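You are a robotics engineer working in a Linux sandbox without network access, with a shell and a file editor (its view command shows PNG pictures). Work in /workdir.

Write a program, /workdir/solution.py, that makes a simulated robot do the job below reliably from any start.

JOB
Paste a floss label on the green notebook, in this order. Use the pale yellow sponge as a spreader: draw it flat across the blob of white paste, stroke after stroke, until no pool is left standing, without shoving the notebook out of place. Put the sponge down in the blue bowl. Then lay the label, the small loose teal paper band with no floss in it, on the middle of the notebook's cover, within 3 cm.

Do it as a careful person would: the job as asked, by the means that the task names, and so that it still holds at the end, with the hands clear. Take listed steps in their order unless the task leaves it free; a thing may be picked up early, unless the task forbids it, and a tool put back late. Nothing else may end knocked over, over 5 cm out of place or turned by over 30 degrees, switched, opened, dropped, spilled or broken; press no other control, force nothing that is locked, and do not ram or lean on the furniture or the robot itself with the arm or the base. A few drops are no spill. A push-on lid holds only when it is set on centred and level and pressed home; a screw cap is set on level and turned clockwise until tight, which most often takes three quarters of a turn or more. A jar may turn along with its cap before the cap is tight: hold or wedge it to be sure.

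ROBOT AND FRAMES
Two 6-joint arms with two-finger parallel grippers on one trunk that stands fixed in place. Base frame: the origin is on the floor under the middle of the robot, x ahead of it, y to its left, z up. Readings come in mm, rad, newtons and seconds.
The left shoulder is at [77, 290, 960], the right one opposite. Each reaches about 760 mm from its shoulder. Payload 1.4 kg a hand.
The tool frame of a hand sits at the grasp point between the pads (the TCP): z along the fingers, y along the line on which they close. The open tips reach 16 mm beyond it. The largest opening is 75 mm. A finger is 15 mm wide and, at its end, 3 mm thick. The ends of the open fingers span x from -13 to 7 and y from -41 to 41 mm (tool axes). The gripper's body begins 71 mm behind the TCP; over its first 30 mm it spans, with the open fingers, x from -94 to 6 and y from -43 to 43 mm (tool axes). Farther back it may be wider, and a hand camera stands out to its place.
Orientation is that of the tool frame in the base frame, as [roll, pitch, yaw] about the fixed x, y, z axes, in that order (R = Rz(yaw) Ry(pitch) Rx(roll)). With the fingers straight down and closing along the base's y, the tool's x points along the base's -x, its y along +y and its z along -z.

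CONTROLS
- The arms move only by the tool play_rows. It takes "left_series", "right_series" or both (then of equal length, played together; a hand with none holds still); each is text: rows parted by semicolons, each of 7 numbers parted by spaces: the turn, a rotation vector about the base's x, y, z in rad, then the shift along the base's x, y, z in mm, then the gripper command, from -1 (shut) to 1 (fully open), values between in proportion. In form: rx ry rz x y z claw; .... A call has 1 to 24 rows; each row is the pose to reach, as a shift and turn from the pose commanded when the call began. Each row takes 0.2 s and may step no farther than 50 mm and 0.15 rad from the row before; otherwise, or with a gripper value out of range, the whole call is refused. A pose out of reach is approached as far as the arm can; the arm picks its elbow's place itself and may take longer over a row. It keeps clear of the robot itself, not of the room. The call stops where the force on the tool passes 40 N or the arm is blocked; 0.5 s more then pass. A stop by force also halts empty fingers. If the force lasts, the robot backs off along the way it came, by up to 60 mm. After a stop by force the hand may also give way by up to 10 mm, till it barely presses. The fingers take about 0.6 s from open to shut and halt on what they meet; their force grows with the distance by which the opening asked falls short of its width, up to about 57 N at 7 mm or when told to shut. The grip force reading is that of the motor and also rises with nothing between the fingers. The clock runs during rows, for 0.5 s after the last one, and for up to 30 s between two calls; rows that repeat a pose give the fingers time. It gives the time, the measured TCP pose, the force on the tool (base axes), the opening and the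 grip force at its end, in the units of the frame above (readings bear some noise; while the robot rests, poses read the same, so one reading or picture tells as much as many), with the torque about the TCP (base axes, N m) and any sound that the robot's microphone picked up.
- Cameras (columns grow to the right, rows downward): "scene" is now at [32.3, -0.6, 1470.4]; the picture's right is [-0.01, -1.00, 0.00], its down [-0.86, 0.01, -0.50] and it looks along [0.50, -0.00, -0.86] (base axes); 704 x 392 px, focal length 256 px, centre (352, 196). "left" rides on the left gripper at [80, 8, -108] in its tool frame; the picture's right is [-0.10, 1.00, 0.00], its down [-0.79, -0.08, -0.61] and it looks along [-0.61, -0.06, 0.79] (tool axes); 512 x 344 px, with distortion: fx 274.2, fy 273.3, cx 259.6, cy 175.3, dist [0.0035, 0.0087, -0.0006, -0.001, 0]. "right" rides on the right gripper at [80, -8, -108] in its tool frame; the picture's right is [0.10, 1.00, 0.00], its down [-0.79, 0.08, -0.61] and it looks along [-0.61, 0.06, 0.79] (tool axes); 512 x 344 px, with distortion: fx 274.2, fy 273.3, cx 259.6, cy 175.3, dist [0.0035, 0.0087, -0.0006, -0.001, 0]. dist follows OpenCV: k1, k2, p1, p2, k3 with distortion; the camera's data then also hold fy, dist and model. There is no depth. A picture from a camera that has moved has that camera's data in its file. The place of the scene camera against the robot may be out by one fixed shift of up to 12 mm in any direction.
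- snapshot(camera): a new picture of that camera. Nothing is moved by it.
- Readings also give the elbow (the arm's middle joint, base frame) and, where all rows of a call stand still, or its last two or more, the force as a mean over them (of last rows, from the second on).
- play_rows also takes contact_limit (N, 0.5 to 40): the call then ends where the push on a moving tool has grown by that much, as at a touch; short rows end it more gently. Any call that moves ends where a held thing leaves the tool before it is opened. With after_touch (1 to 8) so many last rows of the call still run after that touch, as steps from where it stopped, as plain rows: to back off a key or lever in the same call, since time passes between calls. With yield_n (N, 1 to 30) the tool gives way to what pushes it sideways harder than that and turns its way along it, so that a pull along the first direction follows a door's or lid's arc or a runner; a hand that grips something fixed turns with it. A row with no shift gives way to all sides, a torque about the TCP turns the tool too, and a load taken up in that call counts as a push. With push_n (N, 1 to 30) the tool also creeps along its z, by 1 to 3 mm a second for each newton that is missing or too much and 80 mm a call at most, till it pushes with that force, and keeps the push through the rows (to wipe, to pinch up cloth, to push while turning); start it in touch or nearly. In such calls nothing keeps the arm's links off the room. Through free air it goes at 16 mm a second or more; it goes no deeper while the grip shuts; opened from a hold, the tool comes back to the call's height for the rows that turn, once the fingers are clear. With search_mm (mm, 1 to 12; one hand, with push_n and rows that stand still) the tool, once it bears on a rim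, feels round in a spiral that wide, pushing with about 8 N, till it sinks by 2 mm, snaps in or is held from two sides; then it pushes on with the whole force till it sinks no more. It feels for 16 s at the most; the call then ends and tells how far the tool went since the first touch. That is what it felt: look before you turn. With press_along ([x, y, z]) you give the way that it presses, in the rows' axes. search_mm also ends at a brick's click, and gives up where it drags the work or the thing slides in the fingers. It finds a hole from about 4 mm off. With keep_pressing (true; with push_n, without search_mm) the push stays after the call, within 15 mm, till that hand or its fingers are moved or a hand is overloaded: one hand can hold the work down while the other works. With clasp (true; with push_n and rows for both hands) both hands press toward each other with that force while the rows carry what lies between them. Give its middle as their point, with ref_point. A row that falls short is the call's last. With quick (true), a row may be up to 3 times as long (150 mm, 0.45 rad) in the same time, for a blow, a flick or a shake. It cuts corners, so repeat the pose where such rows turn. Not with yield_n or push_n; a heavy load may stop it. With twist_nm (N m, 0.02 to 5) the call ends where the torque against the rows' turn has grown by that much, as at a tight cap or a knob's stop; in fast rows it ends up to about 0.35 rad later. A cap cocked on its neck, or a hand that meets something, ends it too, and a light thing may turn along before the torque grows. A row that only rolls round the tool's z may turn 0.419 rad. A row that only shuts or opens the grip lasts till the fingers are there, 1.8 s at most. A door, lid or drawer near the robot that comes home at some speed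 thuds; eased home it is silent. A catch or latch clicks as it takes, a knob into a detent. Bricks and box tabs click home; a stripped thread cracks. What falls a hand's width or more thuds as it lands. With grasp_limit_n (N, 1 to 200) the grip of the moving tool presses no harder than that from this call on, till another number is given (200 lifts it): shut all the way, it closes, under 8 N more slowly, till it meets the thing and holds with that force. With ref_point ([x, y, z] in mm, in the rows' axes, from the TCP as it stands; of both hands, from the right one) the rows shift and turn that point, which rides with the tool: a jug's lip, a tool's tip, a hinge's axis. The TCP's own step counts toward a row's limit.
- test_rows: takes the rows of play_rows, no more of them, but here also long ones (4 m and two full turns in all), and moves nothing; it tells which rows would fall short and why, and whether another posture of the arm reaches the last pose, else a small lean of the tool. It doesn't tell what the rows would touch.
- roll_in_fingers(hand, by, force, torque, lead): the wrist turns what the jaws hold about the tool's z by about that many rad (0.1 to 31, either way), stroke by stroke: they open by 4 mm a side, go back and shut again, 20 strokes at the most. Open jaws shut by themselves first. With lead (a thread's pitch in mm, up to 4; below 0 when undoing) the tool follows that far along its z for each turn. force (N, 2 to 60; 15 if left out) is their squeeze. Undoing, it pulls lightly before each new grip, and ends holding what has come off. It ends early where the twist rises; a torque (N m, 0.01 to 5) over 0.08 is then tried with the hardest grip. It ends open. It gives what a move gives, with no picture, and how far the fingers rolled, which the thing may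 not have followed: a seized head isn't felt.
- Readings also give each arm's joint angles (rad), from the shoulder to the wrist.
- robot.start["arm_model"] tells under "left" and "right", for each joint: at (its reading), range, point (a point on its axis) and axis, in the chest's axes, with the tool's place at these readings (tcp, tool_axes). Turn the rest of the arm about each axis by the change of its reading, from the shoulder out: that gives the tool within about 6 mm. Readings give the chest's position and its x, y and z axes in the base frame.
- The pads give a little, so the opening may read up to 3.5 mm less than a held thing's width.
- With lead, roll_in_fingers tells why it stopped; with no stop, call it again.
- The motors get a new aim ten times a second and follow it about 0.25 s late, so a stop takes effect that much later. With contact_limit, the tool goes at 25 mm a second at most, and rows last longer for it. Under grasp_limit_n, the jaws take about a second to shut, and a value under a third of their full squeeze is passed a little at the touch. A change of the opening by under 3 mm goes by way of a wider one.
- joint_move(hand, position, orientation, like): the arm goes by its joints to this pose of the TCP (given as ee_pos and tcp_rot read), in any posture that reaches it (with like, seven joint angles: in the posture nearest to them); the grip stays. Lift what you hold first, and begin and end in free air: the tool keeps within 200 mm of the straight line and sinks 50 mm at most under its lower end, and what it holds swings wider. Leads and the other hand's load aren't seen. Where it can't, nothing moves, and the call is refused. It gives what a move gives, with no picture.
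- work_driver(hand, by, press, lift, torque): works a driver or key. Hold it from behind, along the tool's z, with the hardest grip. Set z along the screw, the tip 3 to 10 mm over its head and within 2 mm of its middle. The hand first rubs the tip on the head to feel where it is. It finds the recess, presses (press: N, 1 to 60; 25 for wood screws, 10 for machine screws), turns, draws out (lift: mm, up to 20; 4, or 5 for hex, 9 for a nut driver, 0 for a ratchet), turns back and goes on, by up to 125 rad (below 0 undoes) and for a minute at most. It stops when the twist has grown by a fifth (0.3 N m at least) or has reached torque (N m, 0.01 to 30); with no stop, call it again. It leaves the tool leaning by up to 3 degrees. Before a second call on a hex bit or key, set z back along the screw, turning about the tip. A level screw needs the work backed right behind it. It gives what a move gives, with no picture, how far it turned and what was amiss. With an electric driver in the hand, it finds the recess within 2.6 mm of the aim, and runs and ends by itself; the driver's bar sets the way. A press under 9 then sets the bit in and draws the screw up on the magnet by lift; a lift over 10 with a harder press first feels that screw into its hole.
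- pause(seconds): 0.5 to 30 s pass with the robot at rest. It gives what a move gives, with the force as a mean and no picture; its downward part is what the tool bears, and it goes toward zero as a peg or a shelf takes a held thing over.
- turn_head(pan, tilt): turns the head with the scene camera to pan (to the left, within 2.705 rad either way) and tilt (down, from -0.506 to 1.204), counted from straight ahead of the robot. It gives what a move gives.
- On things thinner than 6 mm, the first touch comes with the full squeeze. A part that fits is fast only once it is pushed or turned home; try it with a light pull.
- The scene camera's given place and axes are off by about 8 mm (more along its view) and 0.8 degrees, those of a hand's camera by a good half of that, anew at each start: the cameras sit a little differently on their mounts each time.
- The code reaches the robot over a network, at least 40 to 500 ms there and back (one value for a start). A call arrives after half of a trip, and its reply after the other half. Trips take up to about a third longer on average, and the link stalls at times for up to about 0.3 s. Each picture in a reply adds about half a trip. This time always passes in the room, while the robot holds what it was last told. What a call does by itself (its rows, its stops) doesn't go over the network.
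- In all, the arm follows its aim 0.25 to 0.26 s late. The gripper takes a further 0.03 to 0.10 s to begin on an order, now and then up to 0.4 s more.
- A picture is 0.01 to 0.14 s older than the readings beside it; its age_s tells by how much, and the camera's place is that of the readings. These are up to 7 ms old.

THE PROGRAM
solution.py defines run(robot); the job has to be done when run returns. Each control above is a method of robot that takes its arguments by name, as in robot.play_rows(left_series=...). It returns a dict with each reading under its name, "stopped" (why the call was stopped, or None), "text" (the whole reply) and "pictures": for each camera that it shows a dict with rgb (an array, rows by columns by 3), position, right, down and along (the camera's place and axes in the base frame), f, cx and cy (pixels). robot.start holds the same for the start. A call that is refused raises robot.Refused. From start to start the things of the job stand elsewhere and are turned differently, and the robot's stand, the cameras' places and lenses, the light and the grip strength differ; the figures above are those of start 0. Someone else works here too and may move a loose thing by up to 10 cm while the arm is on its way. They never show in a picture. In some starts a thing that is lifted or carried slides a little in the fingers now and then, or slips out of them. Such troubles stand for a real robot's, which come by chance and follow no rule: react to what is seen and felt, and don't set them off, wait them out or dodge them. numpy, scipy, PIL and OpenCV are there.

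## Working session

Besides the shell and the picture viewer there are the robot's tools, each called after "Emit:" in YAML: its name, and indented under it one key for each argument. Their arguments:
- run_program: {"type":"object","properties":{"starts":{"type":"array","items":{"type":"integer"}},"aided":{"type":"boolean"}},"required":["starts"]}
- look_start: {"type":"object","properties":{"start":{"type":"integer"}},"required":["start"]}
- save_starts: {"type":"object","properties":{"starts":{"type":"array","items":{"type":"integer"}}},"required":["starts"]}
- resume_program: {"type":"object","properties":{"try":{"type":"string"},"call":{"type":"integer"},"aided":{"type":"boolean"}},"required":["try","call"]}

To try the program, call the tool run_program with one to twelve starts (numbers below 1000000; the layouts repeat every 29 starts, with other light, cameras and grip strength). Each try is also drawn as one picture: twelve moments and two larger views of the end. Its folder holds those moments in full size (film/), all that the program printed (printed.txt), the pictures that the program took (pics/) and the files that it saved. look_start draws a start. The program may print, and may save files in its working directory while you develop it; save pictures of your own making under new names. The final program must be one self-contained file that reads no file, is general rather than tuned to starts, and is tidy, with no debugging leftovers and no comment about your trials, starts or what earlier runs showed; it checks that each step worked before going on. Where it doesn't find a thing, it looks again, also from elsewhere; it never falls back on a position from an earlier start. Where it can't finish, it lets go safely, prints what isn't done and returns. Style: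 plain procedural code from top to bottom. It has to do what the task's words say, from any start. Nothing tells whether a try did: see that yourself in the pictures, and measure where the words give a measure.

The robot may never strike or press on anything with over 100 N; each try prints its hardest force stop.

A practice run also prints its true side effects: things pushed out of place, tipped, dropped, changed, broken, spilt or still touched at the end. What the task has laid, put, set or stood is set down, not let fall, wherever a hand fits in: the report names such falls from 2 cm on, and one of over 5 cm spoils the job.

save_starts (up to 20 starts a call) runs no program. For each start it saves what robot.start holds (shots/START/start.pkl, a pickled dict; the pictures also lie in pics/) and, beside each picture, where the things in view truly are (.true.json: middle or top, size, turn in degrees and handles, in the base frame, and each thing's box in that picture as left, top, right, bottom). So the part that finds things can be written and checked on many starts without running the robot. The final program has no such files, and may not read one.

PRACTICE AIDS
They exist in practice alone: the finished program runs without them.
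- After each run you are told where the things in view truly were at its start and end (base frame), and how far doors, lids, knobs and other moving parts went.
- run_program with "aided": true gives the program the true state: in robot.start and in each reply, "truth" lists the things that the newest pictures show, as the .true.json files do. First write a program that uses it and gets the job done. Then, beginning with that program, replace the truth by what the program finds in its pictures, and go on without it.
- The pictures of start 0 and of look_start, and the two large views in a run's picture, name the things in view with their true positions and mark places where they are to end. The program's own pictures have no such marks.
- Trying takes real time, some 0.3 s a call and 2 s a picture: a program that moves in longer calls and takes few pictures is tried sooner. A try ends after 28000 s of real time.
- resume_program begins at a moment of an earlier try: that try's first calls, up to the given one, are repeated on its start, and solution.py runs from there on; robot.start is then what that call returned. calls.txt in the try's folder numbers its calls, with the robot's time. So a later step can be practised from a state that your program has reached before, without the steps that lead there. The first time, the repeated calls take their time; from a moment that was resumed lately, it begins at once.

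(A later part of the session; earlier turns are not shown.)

View /workdir/pics/h.png

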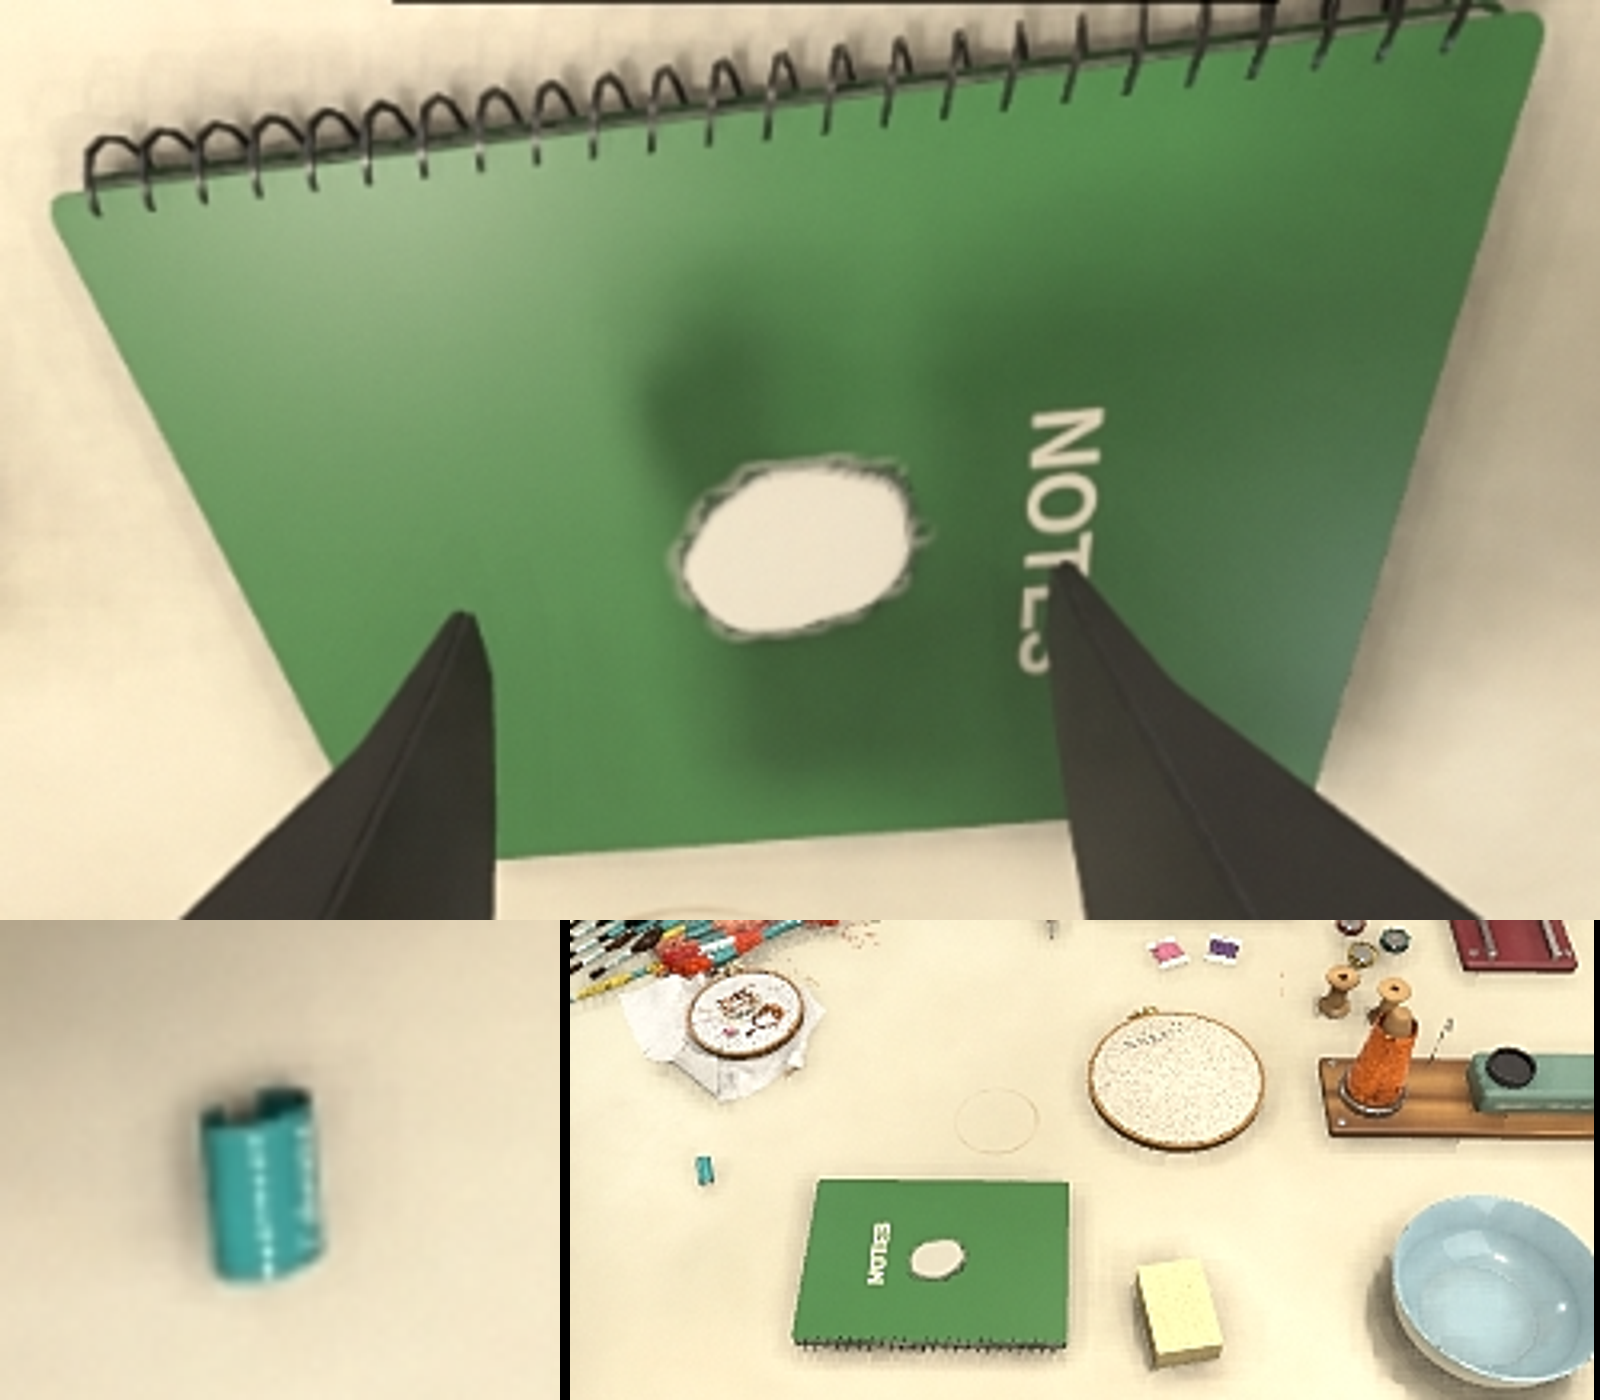

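```bash
cd /workdir; cat > dev/lib1.py <<'E'
import numpy as np, cv2, pickle
from scipy.spatial.transform import Rotation as Rot
LOG=[]
S={}
GRIP={'left':1.,'right':1.}
CMD={}
JOINTS=[0,1,3,4,5,6]
def note(r,tag=''):
    S.update({k:v for k,v in r.items() if k not in('pictures',)})
    LOG.append((tag,dict(r)))
    return r
def dump():
    pickle.dump(LOG,open('log.pkl','wb'))
def rv(v): return cv2.Rodrigues(np.asarray(v,float))[0]
def vec(R): return Rot.from_matrix(R).as_rotvec()
def pos(h): return np.array(S[h+'_ee_pos'],float)
def rot(h): return Rot.from_euler('xyz',S[h+'_tcp_rot']).as_matrix()
def down(yaw=0.,lean=0.):
    return rv([0,0,yaw])@rv([0,-lean,0])@np.diag([-1.,1,-1])
def fk(h,q):
    m=S['arm_model'][h]
    R=np.eye(3); t=np.array(S['chest position'],float); ax=[]; pt=[]
    for i in JOINTS:
        a=np.array(m['axis'][i]); p=np.array(m['point'][i])
        ax.append(R@a); pt.append(R@p+t)
        Q=rv(a*(q[i]-m['at'][i]))
        t=t+R@(p-Q@p); R=R@Q
    p=R@m['tcp']+t
    J=np.vstack([np.cross(ax,p-np.array(pt)).T,np.array(ax).T])
    return p,R@np.array(m['tool_axes']).T,J
def ik(h,p,R):
    rg=np.array(S['arm_model'][h]['range'])
    lo=rg[:,0]+.08; hi=rg[:,1]-.08; lo[3]=.4; lo[2]=hi[2]=0
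    q=np.array([0,.7,0,1.4,.9,1.57,0.]); W=np.array([1,1,1,300,300,300.])
    for i in range(40):
        a,B,J=fk(h,q); e=np.r_[p-a,vec(R@B.T)]*W
        if np.linalg.norm(e)<.3: return q
        J=J*W[:,None]
        d=np.linalg.solve(J.T@J+100*np.eye(6),J.T@e)
        q[JOINTS]+=d*min(1,.5/np.abs(d).max())
        q=np.clip(q,lo,hi)
    return None
def bearing(h,p):
    a=S['arm_model'][h]['point'][0]
    return np.arctan2(p[1]-a[1],p[0]-a[0])
def least_lean(h,p,yaw,start=0):
    for l in np.radians(np.arange(start,60,3)):
        if ik(h,np.array(p,float),down(yaw,l)) is not None: return l
def show(h,tag=''):
    print(tag,'t',S['t'],h,S[h+'_ee_pos'],np.round(np.degrees(Rot.from_matrix(rot(h)@down().T).as_euler('xyz')),1),'F',S[h+'_wrist_force'],'T',S[h+'_ft_torque'],'gap',S[h+'_finger_gap'],S[h+'_gripper_force'],S['stopped'])
def text(rows): return ';'.join(' '.join('%.4f'%v for v in r) for r in rows)
def line(h,p,R,step=40,turn=.12,hold=0):
    d=np.array(p,float)-pos(h); w=vec(R@rot(h).T) if R is not None else np.zeros(3)
    n=int(max(1,np.ceil(np.linalg.norm(d)/step),np.ceil(np.linalg.norm(w)/turn)))
    return [[*(w*f),*(d*f),GRIP[h]] for f in [(i+1)/n for i in range(n)]+[1]*hold]
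def arc(h,p,R):
    q0=np.array(S[h+'_joint angles']); q1=ik(h,np.array(p,float),R)
    p0,R0,_=fk(h,q0)
    for n in range(1,25):
        P=[fk(h,q0+(q1-q0)*i/n)[:2] for i in range(n+1)]
        if all(np.linalg.norm(a[0]-b[0])<45 and np.linalg.norm(vec(a[1]@b[1].T))<.14 for a,b in zip(P,P[1:])): break
    return [[*vec(B@R0.T),*(a-p0),GRIP[h]] for a,B in P[1:]]
def play(robot,h,rows,tag='',**kw):
    r=note(robot.play_rows(**{h+'_series':text(rows)},**kw),tag)
    show(h,tag); return r
def move(robot,h,p,R=None,g=None,step=40,hold=0,tag='',**kw):
    if g is not None: GRIP[h]=g
    return play(robot,h,line(h,p,R,step,hold=hold),tag+' ->'+str(np.round(p,1)),**kw)
def swing(robot,h,p,R,g=None,tag=''):
    if g is not None: GRIP[h]=g
    return play(robot,h,arc(h,p,R),tag+' ~>'+str(np.round(p,1)))
def rel(robot,h,ds,g=None,tag='',**kw):
    if g is not None: GRIP[h]=g
    return play(robot,h,[[0,0,0,*d,GRIP[h]] for d in ds],tag,**kw)
def snap(robot,c,tag=''):
    r=robot.snapshot(camera=c); r['state']=dict(S); r['state'].pop('state',None)
    LOG.append((tag,r))
    if 'truth' in r: S['truth']=r['truth']
    return r['pictures'][c]
def truth(name):
    for tag,r in LOG[::-1]:
        for x in r.get('truth') or []:
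            if x['name']==name and 'centre' in x: return x
def park(robot,h):
    s=1 if h=='left' else -1
    swing(robot,h,[250,480*s,1010],down(.5*s))
E
cat > dev/e2.py <<'E'
def run(robot):
    note(robot.start,'start')
    park(robot,'left'); park(robot,'right')
    note(robot.turn_head(pan=0,tilt=1.0),'head')
    snap(robot,'scene','scene')
    nb=np.array(truth('pattern notebook')['centre'])
    rng=np.random.default_rng(int(nb[0]+nb[1]))
    for h in ['right','left']:
        k=0
        while k<14:
            yaw=bearing(h,nb)+rng.uniform(-1,1)*(k>2)
            lean=rng.uniform(0,.6)
            R=down(yaw,lean)
            ray=R@np.array([-.61,0,.79])
            ray=ray+rng.normal(0,.12,3)-R@np.array([-.79,0,-.61])*.25
            cam=nb-ray/np.linalg.norm(ray)*rng.uniform(230,400)
            p=cam-R@[80,0,-108]
            if p[2]<840 or p[0]<200 or ik(h,p,R) is None: continue
            k+=1
            swing(robot,h,p,R,g=1 if k%7 else -1)
            snap(robot,h,'nb')
        p=pos(h); p[2]=max(p[2],950); p[0]=min(p[0],330)
        swing(robot,h,p,down(bearing(h,p),.5),g=1)
        park(robot,h)
    dump()
E
cat dev/lib1.py dev/e2.py > solution.py
```

```text
(no output)
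```

Emit:
run_program:
  starts: [0,1,8,9,26]
  aided: true

```text
start 0: the program ran to its end; ended at 96 s after 64 calls; force stops 0; side effects: none; picture: runs/005_start0/film.png
truly, at the start (base frame, mm): dabbing sponge middle [485.0, -141.0, 774.0]; water bowl top [563.0, -369.0, 765.0], turned 86.0 degrees; pattern notebook middle [540.0, 50.0, 766.0], turned 0.0 degrees; water bowl middle [563.0, -369.0, 788.0], turned 86.0 degrees
truly, at the end (base frame, mm): dabbing sponge middle [485.0, -141.0, 774.0]; water bowl top [563.0, -369.0, 765.0], turned 86.0 degrees; empty skein band middle [451.0, 246.0, 763.0], turned 25.0 degrees; pattern notebook middle [464.0, 78.0, 766.0], turned 3.0 degrees; water bowl middle [563.0, -369.0, 788.0], turned 86.0 degrees
truly, parts that move: winder chuck turns from 0 (shut) to 360 (open) degrees: 0 at the start, 0 to 0 on the way, 0 at the end; practice hoop screw turns from -360 (shut) to 0 (open) degrees: 0 at the start, 0 to 0 on the way, 0 at the end; hoop thumb screw turns from -360 (shut) to 360 (open) degrees: -0 at the start, -0 to -0 on the way, -0 at the end
 2.9] T [-0.01, 0.07, 0.04] gap 0.0 43.3 None
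 ~>[330.  -57.7 969.7] t 48.8 right [332.0, -56.8, 972.1] [ -0.  -28.9  42.3] F [4.9, 2.1, 1.8] T [-0.03, 0.11, 0.06] gap 74.6 0.0 None
 ~>[ 250 -480 1010] t 52.3 right [249.9, -479.8, 1011.6] [ -0.8  -0.5 -29.1] F [-1.6, 2.2, -1.5] T [-0.07, 0.0, -0.04] gap 74.6 0.0 None
 ~>[435.1  72.2 876.3] t 56.1 left [438.4, 72.9, 884.6] [ -0.1 -32.8 -27.9] F [1.3, -1.2, 1.9] T [0.06, 0.08, 0.0] gap 75.3 0.1 None
 ~>[422.8 122.  876.1] t 58.1 left [419.3, 120.8, 871.9] [  0.1 -22.5 -27.3] F [-6.7, 1.7, -0.4] T [-0.01, -0.05, 0.09] gap 75.3 0.1 None
 ~>[505.5 102.6 889.6] t 60.2 left [507.0, 103.7, 892.0] [  0.1 -23.9 -27.6] F [-3.6, 0.6, 0.9] T [0.03, 0.0, 0.07] gap 75.3 0.0 None
 ~>[3.632e+02 2.000e-01 9.285e+02] t 63.3 left [365.5, -0.6, 922.1] [ -0.2 -31.4  23.3] F [3.0, -3.8, 0.1] T [-0.07, 0.05, -0.08] gap 75.3 0.0 None
 ~>[519.6  86.9 896.4] t 67.9 left [517.3, 87.1, 903.2] [  0.6 -16.  -82.5] F [-9.1, 3.9, -1.7] T [0.05, -0.04, 0.1] gap 75.3 0.0 None
 ~>[328.1  20.3 930.1] t 71.2 left [329.0, 21.7, 926.0] [ -0.3 -33.1 -21.8] F [4.5, -3.6, 1.3] T [0.04, 0.09, -0.07] gap 75.3 0.0 None
 ~>[394.4  88.9 981.6] t 73.3 left [391.1, 90.0, 982.9] [  0.3 -15.  -10.7] F [-2.6, 0.1, -0.7] T [-0.03, -0.07, 0.05] gap 0.0 43.7 None
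 ~>[426.4  23.1 922.5] t 75.6 left [427.9, 22.8, 923.3] [ -0.5 -11.6  13.3] F [-3.5, 3.5, -0.5] T [-0.05, 0.05, -0.05] gap 75.1 0.1 None
 ~>[478.5  72.9 895.9] t 78.5 left [477.9, 70.4, 888.8] [  0.3 -25.3 -35.3] F [3.4, -2.3, 0.0] T [0.04, 0.02, 0.06] gap 75.1 0.1 None
 ~>[361.7  93.5 850.8] t 80.7 left [365.0, 94.8, 852.8] [  0.3 -29.5 -22.7] F [4.4, -2.9, -0.8] T [0.04, 0.12, -0.08] gap 75.1 0.1 None
 ~>[524.1 113.1 874.8] t 83.5 left [521.4, 112.1, 882.3] [  0.3 -17.2 -58.4] F [-11.9, 3.7, -2.6] T [0.03, -0.1, 0.03] gap 75.1 0.0 None
 ~>[497.9  77.3 878.8] t 85.8 left [499.7, 79.7, 878.5] [ -0.6  -8.9 -29.3] F [3.1, -0.5, 1.0] T [-0.01, 0.03, -0.07] gap 75.1 0.0 None
 ~>[433.2 170.1 976.8] t 88.2 left [433.7, 168.4, 973.0] [  0.5 -25.6 -54.8] F [4.9, -2.2, 3.4] T [0.08, 0.06, 0.04] gap 75.1 0.1 None
 ~>[446.9 109.3 899.1] t 90.9 left [447.4, 110.1, 904.4] [ -0.4 -27.2 -22.5] F [-0.1, 0.1, 2.8] T [0.06, 0.14, -0.06] gap 0.2 40.5 None
 ~>[330.  110.1 950. ] t 92.9 left [332.1, 108.5, 944.9] [  0.4 -28.8 -34.8] F [4.5, -3.8, 1.1] T [-0.07, -0.04, 0.06] gap 74.9 0.1 None
 ~>[ 250  480 1010] t 96.0 left [245.6, 481.7, 1009.9] [-0.3  0.2 28.2] F [-3.4, -4.0, -3.4] T [0.03, -0.01, 0.07] gap 74.9 0.0 None

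start 1: the program ran to its end; ended at 74 s after 64 calls; force stops 0; side effects: none; picture: runs/005_start1/film.png
truly, at the start (base frame, mm): dabbing sponge middle [432.0, -203.0, 774.0]; water bowl top [514.0, -400.0, 765.0], turned -155.0 degrees; empty skein band middle [432.0, 453.0, 763.0], turned 115.0 degrees; pattern notebook middle [497.0, 63.0, 766.0], turned -97.0 degrees; water bowl middle [514.0, -400.0, 788.0], turned -155.0 degrees; floss cone middle [665.0, -320.0, 824.0], turned -90.0 degrees
truly, at the end (base frame, mm): dabbing sponge middle [432.0, -203.0, 774.0]; water bowl top [514.0, -400.0, 765.0], turned -155.0 degrees; empty skein band middle [432.0, 453.0, 763.0], turned 115.0 degrees; pattern notebook middle [497.0, 63.0, 766.0], turned -97.0 degrees; water bowl middle [514.0, -400.0, 788.0], turned -155.0 degrees; winder crank middle [634.0, -530.0, 823.0], turned to 0.0 degrees (shut 0.0, open 360.0)
truly, parts that move: winder crank turns from 0 (shut) to 360 (open) degrees: 0 at the start, 0 to 0 on the way, 0 at the end; practice hoop screw turns from -360 (shut) to 0 (open) degrees: 0 at the start, 0 to 0 on the way, 0 at the end; winder chuck turns from 0 (shut) to 360 (open) degrees: 0 at the start, 0 to 0 on the way, 0 at the end; hoop thumb screw turns from -360 (shut) to 360 (open) degrees: -0 at the start, -0 to -0 on the way, -0 at the end
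1.2, 1.5, 0.5] T [0.0, 0.0, -0.08] gap 0.0 42.1 None
 ~>[330.   15.4 950. ] t 38.3 right [335.1, 15.9, 951.9] [  0.2 -29.7  49.3] F [3.6, 3.2, 0.9] T [0.12, -0.05, -0.05] gap 75.3 0.2 None
 ~>[ 250 -480 1010] t 42.2 right [246.1, -481.5, 1008.7] [  0.2   1.  -28.5] F [-0.9, 1.3, -2.3] T [-0.02, -0.02, -0.05] gap 75.3 0.0 None
 ~>[366.1  25.6 856.1] t 45.6 left [366.8, 25.4, 861.3] [ -0.3 -25.  -29. ] F [-2.4, 1.4, 0.6] T [0.0, -0.05, 0.01] gap 74.9 0.1 None
 ~>[394.9 117.7 948.9] t 46.9 left [391.4, 117.3, 935.1] [  0.4 -15.3 -28.2] F [0.2, -0.4, -1.8] T [0.01, -0.08, 0.06] gap 74.9 0.1 None
 ~>[371.1 147.1 863.4] t 48.1 left [375.1, 146.4, 869.2] [ -0.1 -34.6 -28.6] F [2.9, -2.3, 1.0] T [0.05, 0.11, 0.1] gap 74.9 0.1 None
 ~>[487.4  85.9 926.1] t 49.8 left [484.7, 89.4, 931.7] [  0.4 -14.  -46.1] F [-8.5, 3.9, -2.0] T [0.03, -0.05, 0.03] gap 74.9 0.1 None
 ~>[416.8 118.8 846. ] t 51.3 left [417.1, 116.0, 838.7] [ -0.7 -17.1 -18.5] F [7.2, -2.7, -1.7] T [0.03, 0.1, -0.01] gap 74.9 0.1 None
 ~>[424.1  28.8 849.3] t 53.1 left [423.8, 29.9, 854.6] [ -0.5 -24.6  21.1] F [-0.9, 1.9, 0.5] T [-0.04, 0.04, -0.08] gap 74.9 0.1 None
 ~>[343.7 140.9 954.3] t 55.9 left [346.7, 138.4, 947.6] [  0.8 -21.  -53.4] F [3.2, -0.7, 1.6] T [-0.01, 0.07, 0.03] gap 0.0 45.6 None
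 ~>[431.2 214.5 980.8] t 57.2 left [426.8, 218.3, 984.0] [  0.1 -29.6 -74.1] F [-7.9, -0.4, -3.6] T [0.12, -0.07, 0.08] gap 75.1 0.1 None
 ~>[481.9 109.9 861.1] t 59.0 left [481.9, 109.1, 862.9] [ -0.7  -6.6 -62.9] F [-8.8, 5.7, -1.8] T [-0.06, 0.0, -0.06] gap 75.1 0.2 None
 ~>[428.1 157.6 879. ] t 60.0 left [429.7, 155.0, 874.9] [ -0.   -2.6 -58.8] F [6.6, -3.7, 1.0] T [-0.03, 0.08, -0.04] gap 75.1 0.0 None
 ~>[465.1  11.1 880.5] t 62.7 left [464.4, 14.0, 886.2] [ -0.3 -24.5  11.2] F [-6.1, 6.7, -1.7] T [-0.03, 0.03, -0.08] gap 75.1 0.1 None
 ~>[418.3 149.5 868.2] t 64.8 left [418.0, 149.1, 860.8] [  0.4 -20.6 -42.7] F [2.2, -1.8, 0.1] T [0.03, 0.07, 0.08] gap 75.1 0.1 None
 ~>[406.8   9.1 888.8] t 67.1 left [408.1, 9.6, 895.0] [ -0.9 -28.8  16.3] F [-5.2, 5.4, -1.3] T [-0.09, 0.03, -0.06] gap 75.1 0.0 None
 ~>[454.5  78.5 893.6] t 70.0 left [454.1, 76.1, 894.7] [  1.2  -4.6 -59.9] F [0.1, 0.0, 1.2] T [0.05, 0.01, 0.05] gap 0.0 40.6 None
 ~>[330.   76.1 950. ] t 71.5 left [330.6, 77.0, 948.0] [ -0.8 -28.  -39.9] F [5.0, -1.7, 2.1] T [0.05, 0.05, -0.07] gap 74.7 0.1 None
 ~>[ 250  480 1010] t 74.5 left [249.4, 480.1, 1007.3] [ 0.4 -0.2 28.8] F [-3.7, -3.6, -3.4] T [-0.01, -0.06, -0.02] gap 74.7 0.1 None

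start 8: the program ran to its end; ended at 84 s after 64 calls; force stops 0; side effects: none; picture: runs/005_start8/film.png
truly, at the start (base frame, mm): dabbing sponge middle [382.0, -104.0, 774.0]; water bowl top [362.0, -363.0, 765.0], turned -52.0 degrees; empty skein band middle [304.0, 411.0, 763.0], turned 60.0 degrees; pattern notebook middle [440.0, 50.0, 766.0], turned 0.0 degrees; water bowl middle [362.0, -363.0, 788.0], turned -52.0 degrees; practice hoop middle [640.0, -148.0, 765.0], turned -70.0 degrees; floss cone middle [615.0, -320.0, 824.0], turned -90.0 degrees
truly, at the end (base frame, mm): dabbing sponge middle [382.0, -104.0, 774.0]; water bowl top [362.0, -363.0, 765.0], turned -52.0 degrees; empty skein band middle [304.0, 411.0, 763.0], turned 60.0 degrees; pattern notebook middle [440.0, 50.0, 766.0], turned 0.0 degrees; water bowl middle [362.0, -363.0, 788.0], turned -52.0 degrees; winder crank middle [584.0, -530.0, 823.0], turned to 0.0 degrees (shut 0.0, open 360.0); winder chuck middle [615.0, -430.0, 806.0], turned to 0.0 degrees (shut 0.0, open 360.0); floss cone middle [615.0, -320.0, 824.0], turned -90.0 degrees
truly, parts that move: winder crank turns from 0 (shut) to 360 (open) degrees: 0 at the start, 0 to 0 on the way, 0 at the end; winder chuck turns from 0 (shut) to 360 (open) degrees: 0 at the start, 0 to 0 on the way, 0 at the end; practice hoop screw turns from -360 (shut) to 0 (open) degrees: 0 at the start, 0 to 0 on the way, 0 at the end; hoop thumb screw turns from -360 (shut) to 360 (open) degrees: -0 at the start, -0 to -0 on the way, -0 at the end
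.9] T [-0.07, 0.0, -0.08] gap 0.0 43.0 None
 ~>[330.  -50.1 950. ] t 45.4 right [330.9, -50.8, 952.3] [  0.2 -29.1  43.5] F [3.5, 2.0, 0.5] T [-0.01, 0.03, 0.05] gap 75.1 0.1 None
 ~>[ 250 -480 1010] t 48.8 right [249.0, -478.9, 1012.2] [ -0.4  -0.7 -29. ] F [-0.3, 1.5, -1.5] T [-0.05, -0.01, -0.05] gap 75.1 0.0 None
 ~>[397.9 163.3 887.6] t 51.6 left [398.5, 163.4, 893.6] [ -0.  -18.3 -33.7] F [0.6, 1.0, 2.1] T [0.04, 0.09, -0.06] gap 74.8 0.2 None
 ~>[385.6 113.2 922.1] t 53.1 left [383.5, 113.1, 919.0] [ -0.3  -6.8 -33.3] F [-6.3, 4.6, -2.5] T [0.0, -0.03, -0.09] gap 74.8 0.0 None
 ~>[288.8  74.1 902.1] t 54.8 left [292.4, 70.9, 901.8] [ -0.5 -28.8 -33.6] F [3.8, -3.9, 1.7] T [0.01, 0.1, -0.08] gap 74.8 0.1 None
 ~>[395.8  98.5 866.6] t 56.5 left [390.7, 102.5, 867.7] [  0.8 -21.8 -27.1] F [-7.9, 4.7, -0.8] T [-0.06, -0.07, 0.08] gap 74.8 0.1 None
 ~>[372.7 -16.7 908.6] t 58.2 left [374.1, -16.5, 912.8] [ -0.8 -10.9 -13.9] F [-0.8, 1.5, -1.1] T [-0.07, -0.04, -0.08] gap 74.8 0.1 None
 ~>[430.8 106.1 890.4] t 60.7 left [429.5, 105.1, 880.9] [  0.2  -6.9 -68.2] F [7.1, -5.2, 1.0] T [0.05, 0.02, 0.06] gap 74.8 0.1 None
 ~>[421.6 144.7 945.4] t 62.5 left [423.2, 143.7, 946.5] [  0.1 -24.  -75.5] F [5.7, -3.4, 1.2] T [0.03, -0.03, 0.1] gap 0.0 42.7 None
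 ~>[354.2 160.8 937. ] t 65.4 left [356.4, 161.5, 938.6] [ 0.1 -6.4 -9.7] F [3.3, -0.6, 0.0] T [-0.06, -0.01, -0.07] gap 75.0 0.2 None
 ~>[426.6 229.6 883.8] t 68.2 left [425.7, 230.9, 889.3] [  0.8 -20.8 -68.4] F [2.1, -1.3, 2.0] T [0.1, 0.06, 0.05] gap 75.0 0.0 None
 ~>[ 373.   135.2 1010.3] t 70.1 left [370.5, 135.3, 1008.2] [ -0.8  -9.5 -49.5] F [-3.2, 2.4, -2.4] T [-0.07, -0.01, -0.03] gap 75.0 0.1 None
 ~>[387.2 156.6 878.6] t 72.0 left [389.9, 154.4, 876.8] [  0.5 -31.2 -41. ] F [5.4, -4.7, 0.3] T [0.09, 0.09, 0.07] gap 75.0 0.1 None
 ~>[309.6 100.5 870.7] t 73.7 left [305.3, 105.3, 868.9] [ -0.4 -19.8 -35. ] F [-2.0, 3.6, -2.3] T [-0.09, -0.03, -0.06] gap 75.0 0.0 None
 ~>[417.8  51.3 873.1] t 75.6 left [418.3, 47.8, 878.3] [  0.5  -2.8 -17.8] F [-8.9, 6.7, -1.3] T [0.0, -0.11, -0.02] gap 75.0 0.0 None
 ~>[374.2  55.  848.4] t 77.7 left [375.4, 54.8, 842.3] [ -0.3 -25.4   4.5] F [0.1, -0.2, -0.1] T [-0.05, 0.06, -0.09] gap 0.0 39.6 None
 ~>[330.   54.8 950. ] t 80.0 left [333.2, 54.4, 951.5] [ -0.2 -29.  -41.4] F [-0.3, 1.6, -1.9] T [-0.07, -0.09, 0.11] gap 74.5 0.1 None
 ~>[ 250  480 1010] t 83.5 left [245.9, 478.1, 1011.1] [-0.1 -0.1 28.3] F [-3.0, -4.1, -3.4] T [0.06, -0.03, 0.0] gap 74.5 0.0 None

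start 9: the program ran to its end; ended at 91 s after 64 calls; force stops 0; side effects: none; picture: runs/005_start9/film.png
truly, at the start (base frame, mm): dabbing sponge middle [367.0, -119.0, 774.0]; water bowl top [428.0, -388.0, 765.0], turned 7.0 degrees; empty skein band middle [465.0, 315.0, 763.0], turned 10.0 degrees; pattern notebook middle [490.0, 50.0, 766.0], turned 0.0 degrees; water bowl middle [428.0, -388.0, 788.0], turned 7.0 degrees; practice hoop middle [690.0, -148.0, 765.0], turned -70.0 degrees; floss cone middle [665.0, -320.0, 824.0], turned -90.0 degrees
truly, at the end (base frame, mm): dabbing sponge middle [367.0, -119.0, 774.0]; water bowl top [428.0, -388.0, 765.0], turned 7.0 degrees; pattern notebook middle [490.0, 50.0, 766.0], turned 0.0 degrees; water bowl middle [428.0, -388.0, 788.0], turned 7.0 degrees; winder crank middle [634.0, -530.0, 823.0], turned to 0.0 degrees (shut 0.0, open 360.0)
truly, parts that move: winder crank turns from 0 (shut) to 360 (open) degrees: 0 at the start, 0 to 0 on the way, 0 at the end; practice hoop screw turns from -360 (shut) to 0 (open) degrees: 0 at the start, 0 to 0 on the way, 0 at the end; winder chuck turns from 0 (shut) to 360 (open) degrees: 0 at the start, 0 to 0 on the way, 0 at the end; hoop thumb screw turns from -360 (shut) to 360 (open) degrees: -0 at the start, -0 to -0 on the way, -0 at the end
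 4.1, 0.7] T [0.02, 0.07, 0.09] gap 0.0 42.0 None
 ~>[330. -42. 950.] t 44.0 right [332.1, -42.2, 949.6] [  0.1 -29.4  43. ] F [5.2, 5.5, 2.0] T [-0.07, 0.02, -0.06] gap 74.7 0.1 None
 ~>[ 250 -480 1010] t 47.5 right [246.3, -477.9, 1012.6] [  0.1  -0.4 -28.3] F [-2.0, 2.3, -3.7] T [-0.11, -0.06, -0.05] gap 74.7 0.1 None
 ~>[461.   65.  883.1] t 51.4 left [456.9, 65.0, 887.9] [ -0.3 -21.8 -30.4] F [2.0, -1.7, -0.2] T [0.03, 0.09, -0.07] gap 74.7 0.2 None
 ~>[429.1  71.2 888.9] t 53.0 left [430.0, 72.0, 886.9] [ -0.2 -15.2 -30.1] F [-1.0, 0.7, -1.2] T [-0.04, -0.02, -0.05] gap 74.7 0.0 None
 ~>[333.2 187.6 854.8] t 55.3 left [334.9, 186.1, 852.3] [  0.5 -29.6 -29.9] F [2.5, -3.5, 0.9] T [0.07, 0.08, 0.07] gap 74.7 0.1 None
 ~>[441.3  79.8 880.9] t 58.2 left [441.3, 80.4, 884.0] [  0.5 -26.5 -76.9] F [-3.8, 3.1, -0.5] T [0.03, -0.01, 0.1] gap 74.7 0.0 None
 ~>[364.6  22.  917.4] t 61.7 left [364.5, 20.2, 912.1] [ -0.6 -32.1 -10.6] F [3.0, -1.8, -0.6] T [0.0, 0.06, -0.12] gap 74.7 0.0 None
 ~>[417.3 202.3 912.6] t 64.6 left [419.6, 201.6, 914.5] [  0.1 -32.4 -54.9] F [3.9, -0.7, -0.5] T [0.06, -0.07, 0.06] gap 74.7 0.0 None
 ~>[406.9  46.  946.2] t 67.8 left [403.8, 46.7, 949.4] [ -0.7 -28.5   4.5] F [-4.0, 3.6, -1.8] T [-0.03, 0.02, -0.06] gap 0.1 39.1 None
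 ~>[436.  138.7 966.8] t 70.9 left [434.8, 138.1, 967.4] [  0.9 -12.5 -47. ] F [-6.7, 1.4, -3.3] T [0.03, -0.06, 0.1] gap 75.1 0.0 None
 ~>[402.3 162.1 950.3] t 73.2 left [403.5, 161.7, 945.7] [ -0.5 -29.7 -62.5] F [5.1, -0.6, 0.1] T [0.11, 0.06, 0.05] gap 75.1 0.0 None
 ~>[426.5 168.  861.4] t 75.2 left [425.2, 168.9, 866.2] [ -0.3 -15.5 -46.7] F [-5.4, 2.2, 1.2] T [-0.01, 0.06, 0.02] gap 75.1 0.1 None
 ~>[442.8 165.2 850.5] t 77.8 left [443.9, 163.8, 849.9] [  0.7 -26.2 -85.6] F [-3.9, 1.0, -0.8] T [0.06, -0.02, 0.01] gap 75.1 0.1 None
 ~>[436.1 148.6 988.9] t 80.1 left [436.3, 149.1, 989.7] [ -0.5 -12.4 -71.4] F [-7.8, 4.0, -4.2] T [-0.07, -0.06, -0.06] gap 75.1 0.1 None
 ~>[418.2 144.8 900.2] t 82.4 left [418.8, 145.1, 895.1] [  0.2 -25.6 -48.7] F [1.3, -0.8, -0.9] T [0.08, 0.06, -0.01] gap 75.1 0.0 None
 ~>[479.1  75.1 868.8] t 84.8 left [479.3, 74.7, 873.9] [ -0.2  -5.8 -32.8] F [-11.0, 7.3, -1.7] T [-0.09, 0.0, -0.08] gap 0.1 39.4 None
 ~>[330.   74.7 950. ] t 87.5 left [333.9, 73.5, 950.0] [  0.1 -28.4 -39.5] F [6.5, -3.7, 1.3] T [0.05, 0.09, -0.07] gap 75.0 0.0 None
 ~>[ 250  480 1010] t 90.8 left [244.3, 480.1, 1009.5] [ 0.2  0.2 28.7] F [-3.4, -3.7, -3.9] T [0.07, 0.05, 0.01] gap 75.0 0.1 None

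start 26: the program ran to its end; ended at 82 s after 64 calls; force stops 0; side effects: none; picture: runs/005_start26/film.png
truly, at the start (base frame, mm): dabbing sponge middle [369.0, -154.0, 774.0]; water bowl top [342.0, -312.0, 765.0], turned -93.0 degrees; empty skein band middle [530.0, 310.0, 763.0], turned 106.0 degrees; pattern notebook middle [425.0, 42.0, 766.0], turned 180.0 degrees; water bowl middle [342.0, -312.0, 788.0], turned -93.0 degrees; practice hoop middle [640.0, -148.0, 765.0], turned -70.0 degrees; floss cone middle [615.0, -320.0, 824.0], turned -90.0 degrees
truly, at the end (base frame, mm): dabbing sponge middle [369.0, -154.0, 774.0]; water bowl top [342.0, -312.0, 765.0], turned -93.0 degrees; empty skein band middle [530.0, 310.0, 763.0], turned 106.0 degrees; pattern notebook middle [425.0, 42.0, 766.0], turned 180.0 degrees; water bowl middle [342.0, -312.0, 788.0], turned -93.0 degrees; winder crank middle [584.0, -530.0, 823.0], turned to 0.0 degrees (shut 0.0, open 360.0); winder chuck middle [615.0, -430.0, 806.0], turned to 0.0 degrees (shut 0.0, open 360.0); floss cone middle [615.0, -320.0, 824.0], turned -90.0 degrees
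truly, parts that move: winder crank turns from 0 (shut) to 360 (open) degrees: 0 at the start, 0 to 0 on the way, 0 at the end; winder chuck turns from 0 (shut) to 360 (open) degrees: 0 at the start, 0 to 0 on the way, 0 at the end; practice hoop screw turns from -360 (shut) to 0 (open) degrees: 0 at the start, 0 to 0 on the way, 0 at the end; hoop thumb screw turns from -360 (shut) to 360 (open) degrees: -0 at the start, -0 to -0 on the way, -0 at the end
.5, -1.7] T [-0.01, -0.07, -0.05] gap 0.0 44.5 None
 ~>[330.   -9.3 950. ] t 37.9 right [335.9, -9.6, 955.6] [  0.5 -28.8  46.4] F [7.0, 5.3, 1.8] T [-0.01, 0.04, -0.04] gap 74.8 0.0 None
 ~>[ 250 -480 1010] t 41.8 right [247.4, -482.3, 1007.2] [  0.5   0.4 -28.1] F [-1.9, 2.5, -4.5] T [-0.06, 0.02, -0.06] gap 74.8 0.0 None
 ~>[395.4  74.6 866.4] t 45.1 left [397.3, 69.2, 869.4] [ -0.2 -25.5 -35.3] F [-2.7, 3.0, 1.7] T [-0.08, -0.01, -0.1] gap 75.2 0.1 None
 ~>[410.6  76.5 928.3] t 46.6 left [407.7, 79.1, 928.1] [ -0.1 -10.  -35.5] F [-5.5, 2.1, -0.9] T [0.0, -0.08, 0.02] gap 75.2 0.0 None
 ~>[304.9 188.8 955.8] t 48.6 left [301.9, 185.9, 954.1] [  0.3 -17.1 -35.1] F [4.2, -3.4, 2.1] T [0.01, 0.05, 0.07] gap 75.2 0.0 None
 ~>[408.8  95.3 866. ] t 50.8 left [411.4, 97.3, 868.8] [ -0.   -1.1 -69.2] F [-9.0, 5.9, -1.5] T [-0.03, -0.08, 0.03] gap 75.2 0.1 None
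 ~>[327.3  -9.5 931.1] t 54.3 left [330.0, -9.4, 924.2] [  0.6 -19.9  10.7] F [6.6, -6.8, 0.4] T [0.03, 0.1, -0.08] gap 75.2 0.1 None
 ~>[405.5  73.6 958.9] t 56.6 left [400.6, 73.3, 966.0] [ -0.2 -12.  -29.7] F [-2.0, 0.6, -1.1] T [0.01, -0.08, 0.03] gap 75.2 0.0 None
 ~>[472.6  70.8 889.4] t 59.3 left [473.8, 72.5, 890.9] [  0.2 -10.6 -85.5] F [-1.6, 0.7, -0.4] T [0.03, 0.02, 0.04] gap 0.0 44.5 None
 ~>[234.5 139.6 902.4] t 61.8 left [238.6, 137.7, 897.8] [ -1.  -27.1 -37.7] F [3.7, -2.2, 1.3] T [0.03, 0.09, -0.03] gap 74.7 0.0 None
 ~>[317.4  57.4 913. ] t 63.5 left [314.5, 59.4, 914.7] [  0.2 -18.2 -33.7] F [-1.6, 1.8, -2.1] T [-0.09, -0.01, -0.05] gap 74.7 0.0 None
 ~>[360.2  23.7 859.5] t 66.0 left [358.1, 22.1, 860.0] [ -0.4 -20.6  21.2] F [-1.9, 3.5, 0.5] T [0.01, 0.01, -0.06] gap 74.7 0.0 None
 ~>[402.3 143.2 858.3] t 69.9 left [402.2, 141.6, 852.9] [ -0.2 -26.8 -80.3] F [5.2, -2.1, -2.4] T [-0.01, -0.02, 0.0] gap 74.7 0.0 None
 ~>[271.8  35.4 909.8] t 73.5 left [274.5, 33.0, 912.5] [  0.5 -33.4  -2.6] F [2.5, -4.6, 0.9] T [0.02, 0.05, -0.04] gap 74.7 0.0 None
 ~>[259.   58.3 939.5] t 74.8 left [258.4, 57.1, 940.9] [ -0.5 -33.1   1.2] F [2.3, -1.5, 0.0] T [-0.06, 0.0, -0.07] gap 74.7 0.0 None
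 ~>[ 345.7   68.3 1011.9] t 76.8 left [339.9, 72.5, 1010.6] [  0.6 -17.7 -29.2] F [-5.2, 4.3, -4.2] T [-0.06, -0.1, 0.05] gap 0.2 44.9 None
 ~>[ 330.    72.5 1010.6] t 78.3 left [333.7, 72.7, 1009.9] [  0.5 -27.8 -40.1] F [4.4, -2.7, 2.9] T [0.03, 0.1, 0.08] gap 74.9 0.1 None
 ~>[ 250  480 1010] t 81.5 left [247.1, 477.6, 1009.9] [-0.4 -0.6 28.3] F [-1.7, -3.9, -1.8] T [0.02, -0.02, 0.04] gap 74.9 0.0 None
```

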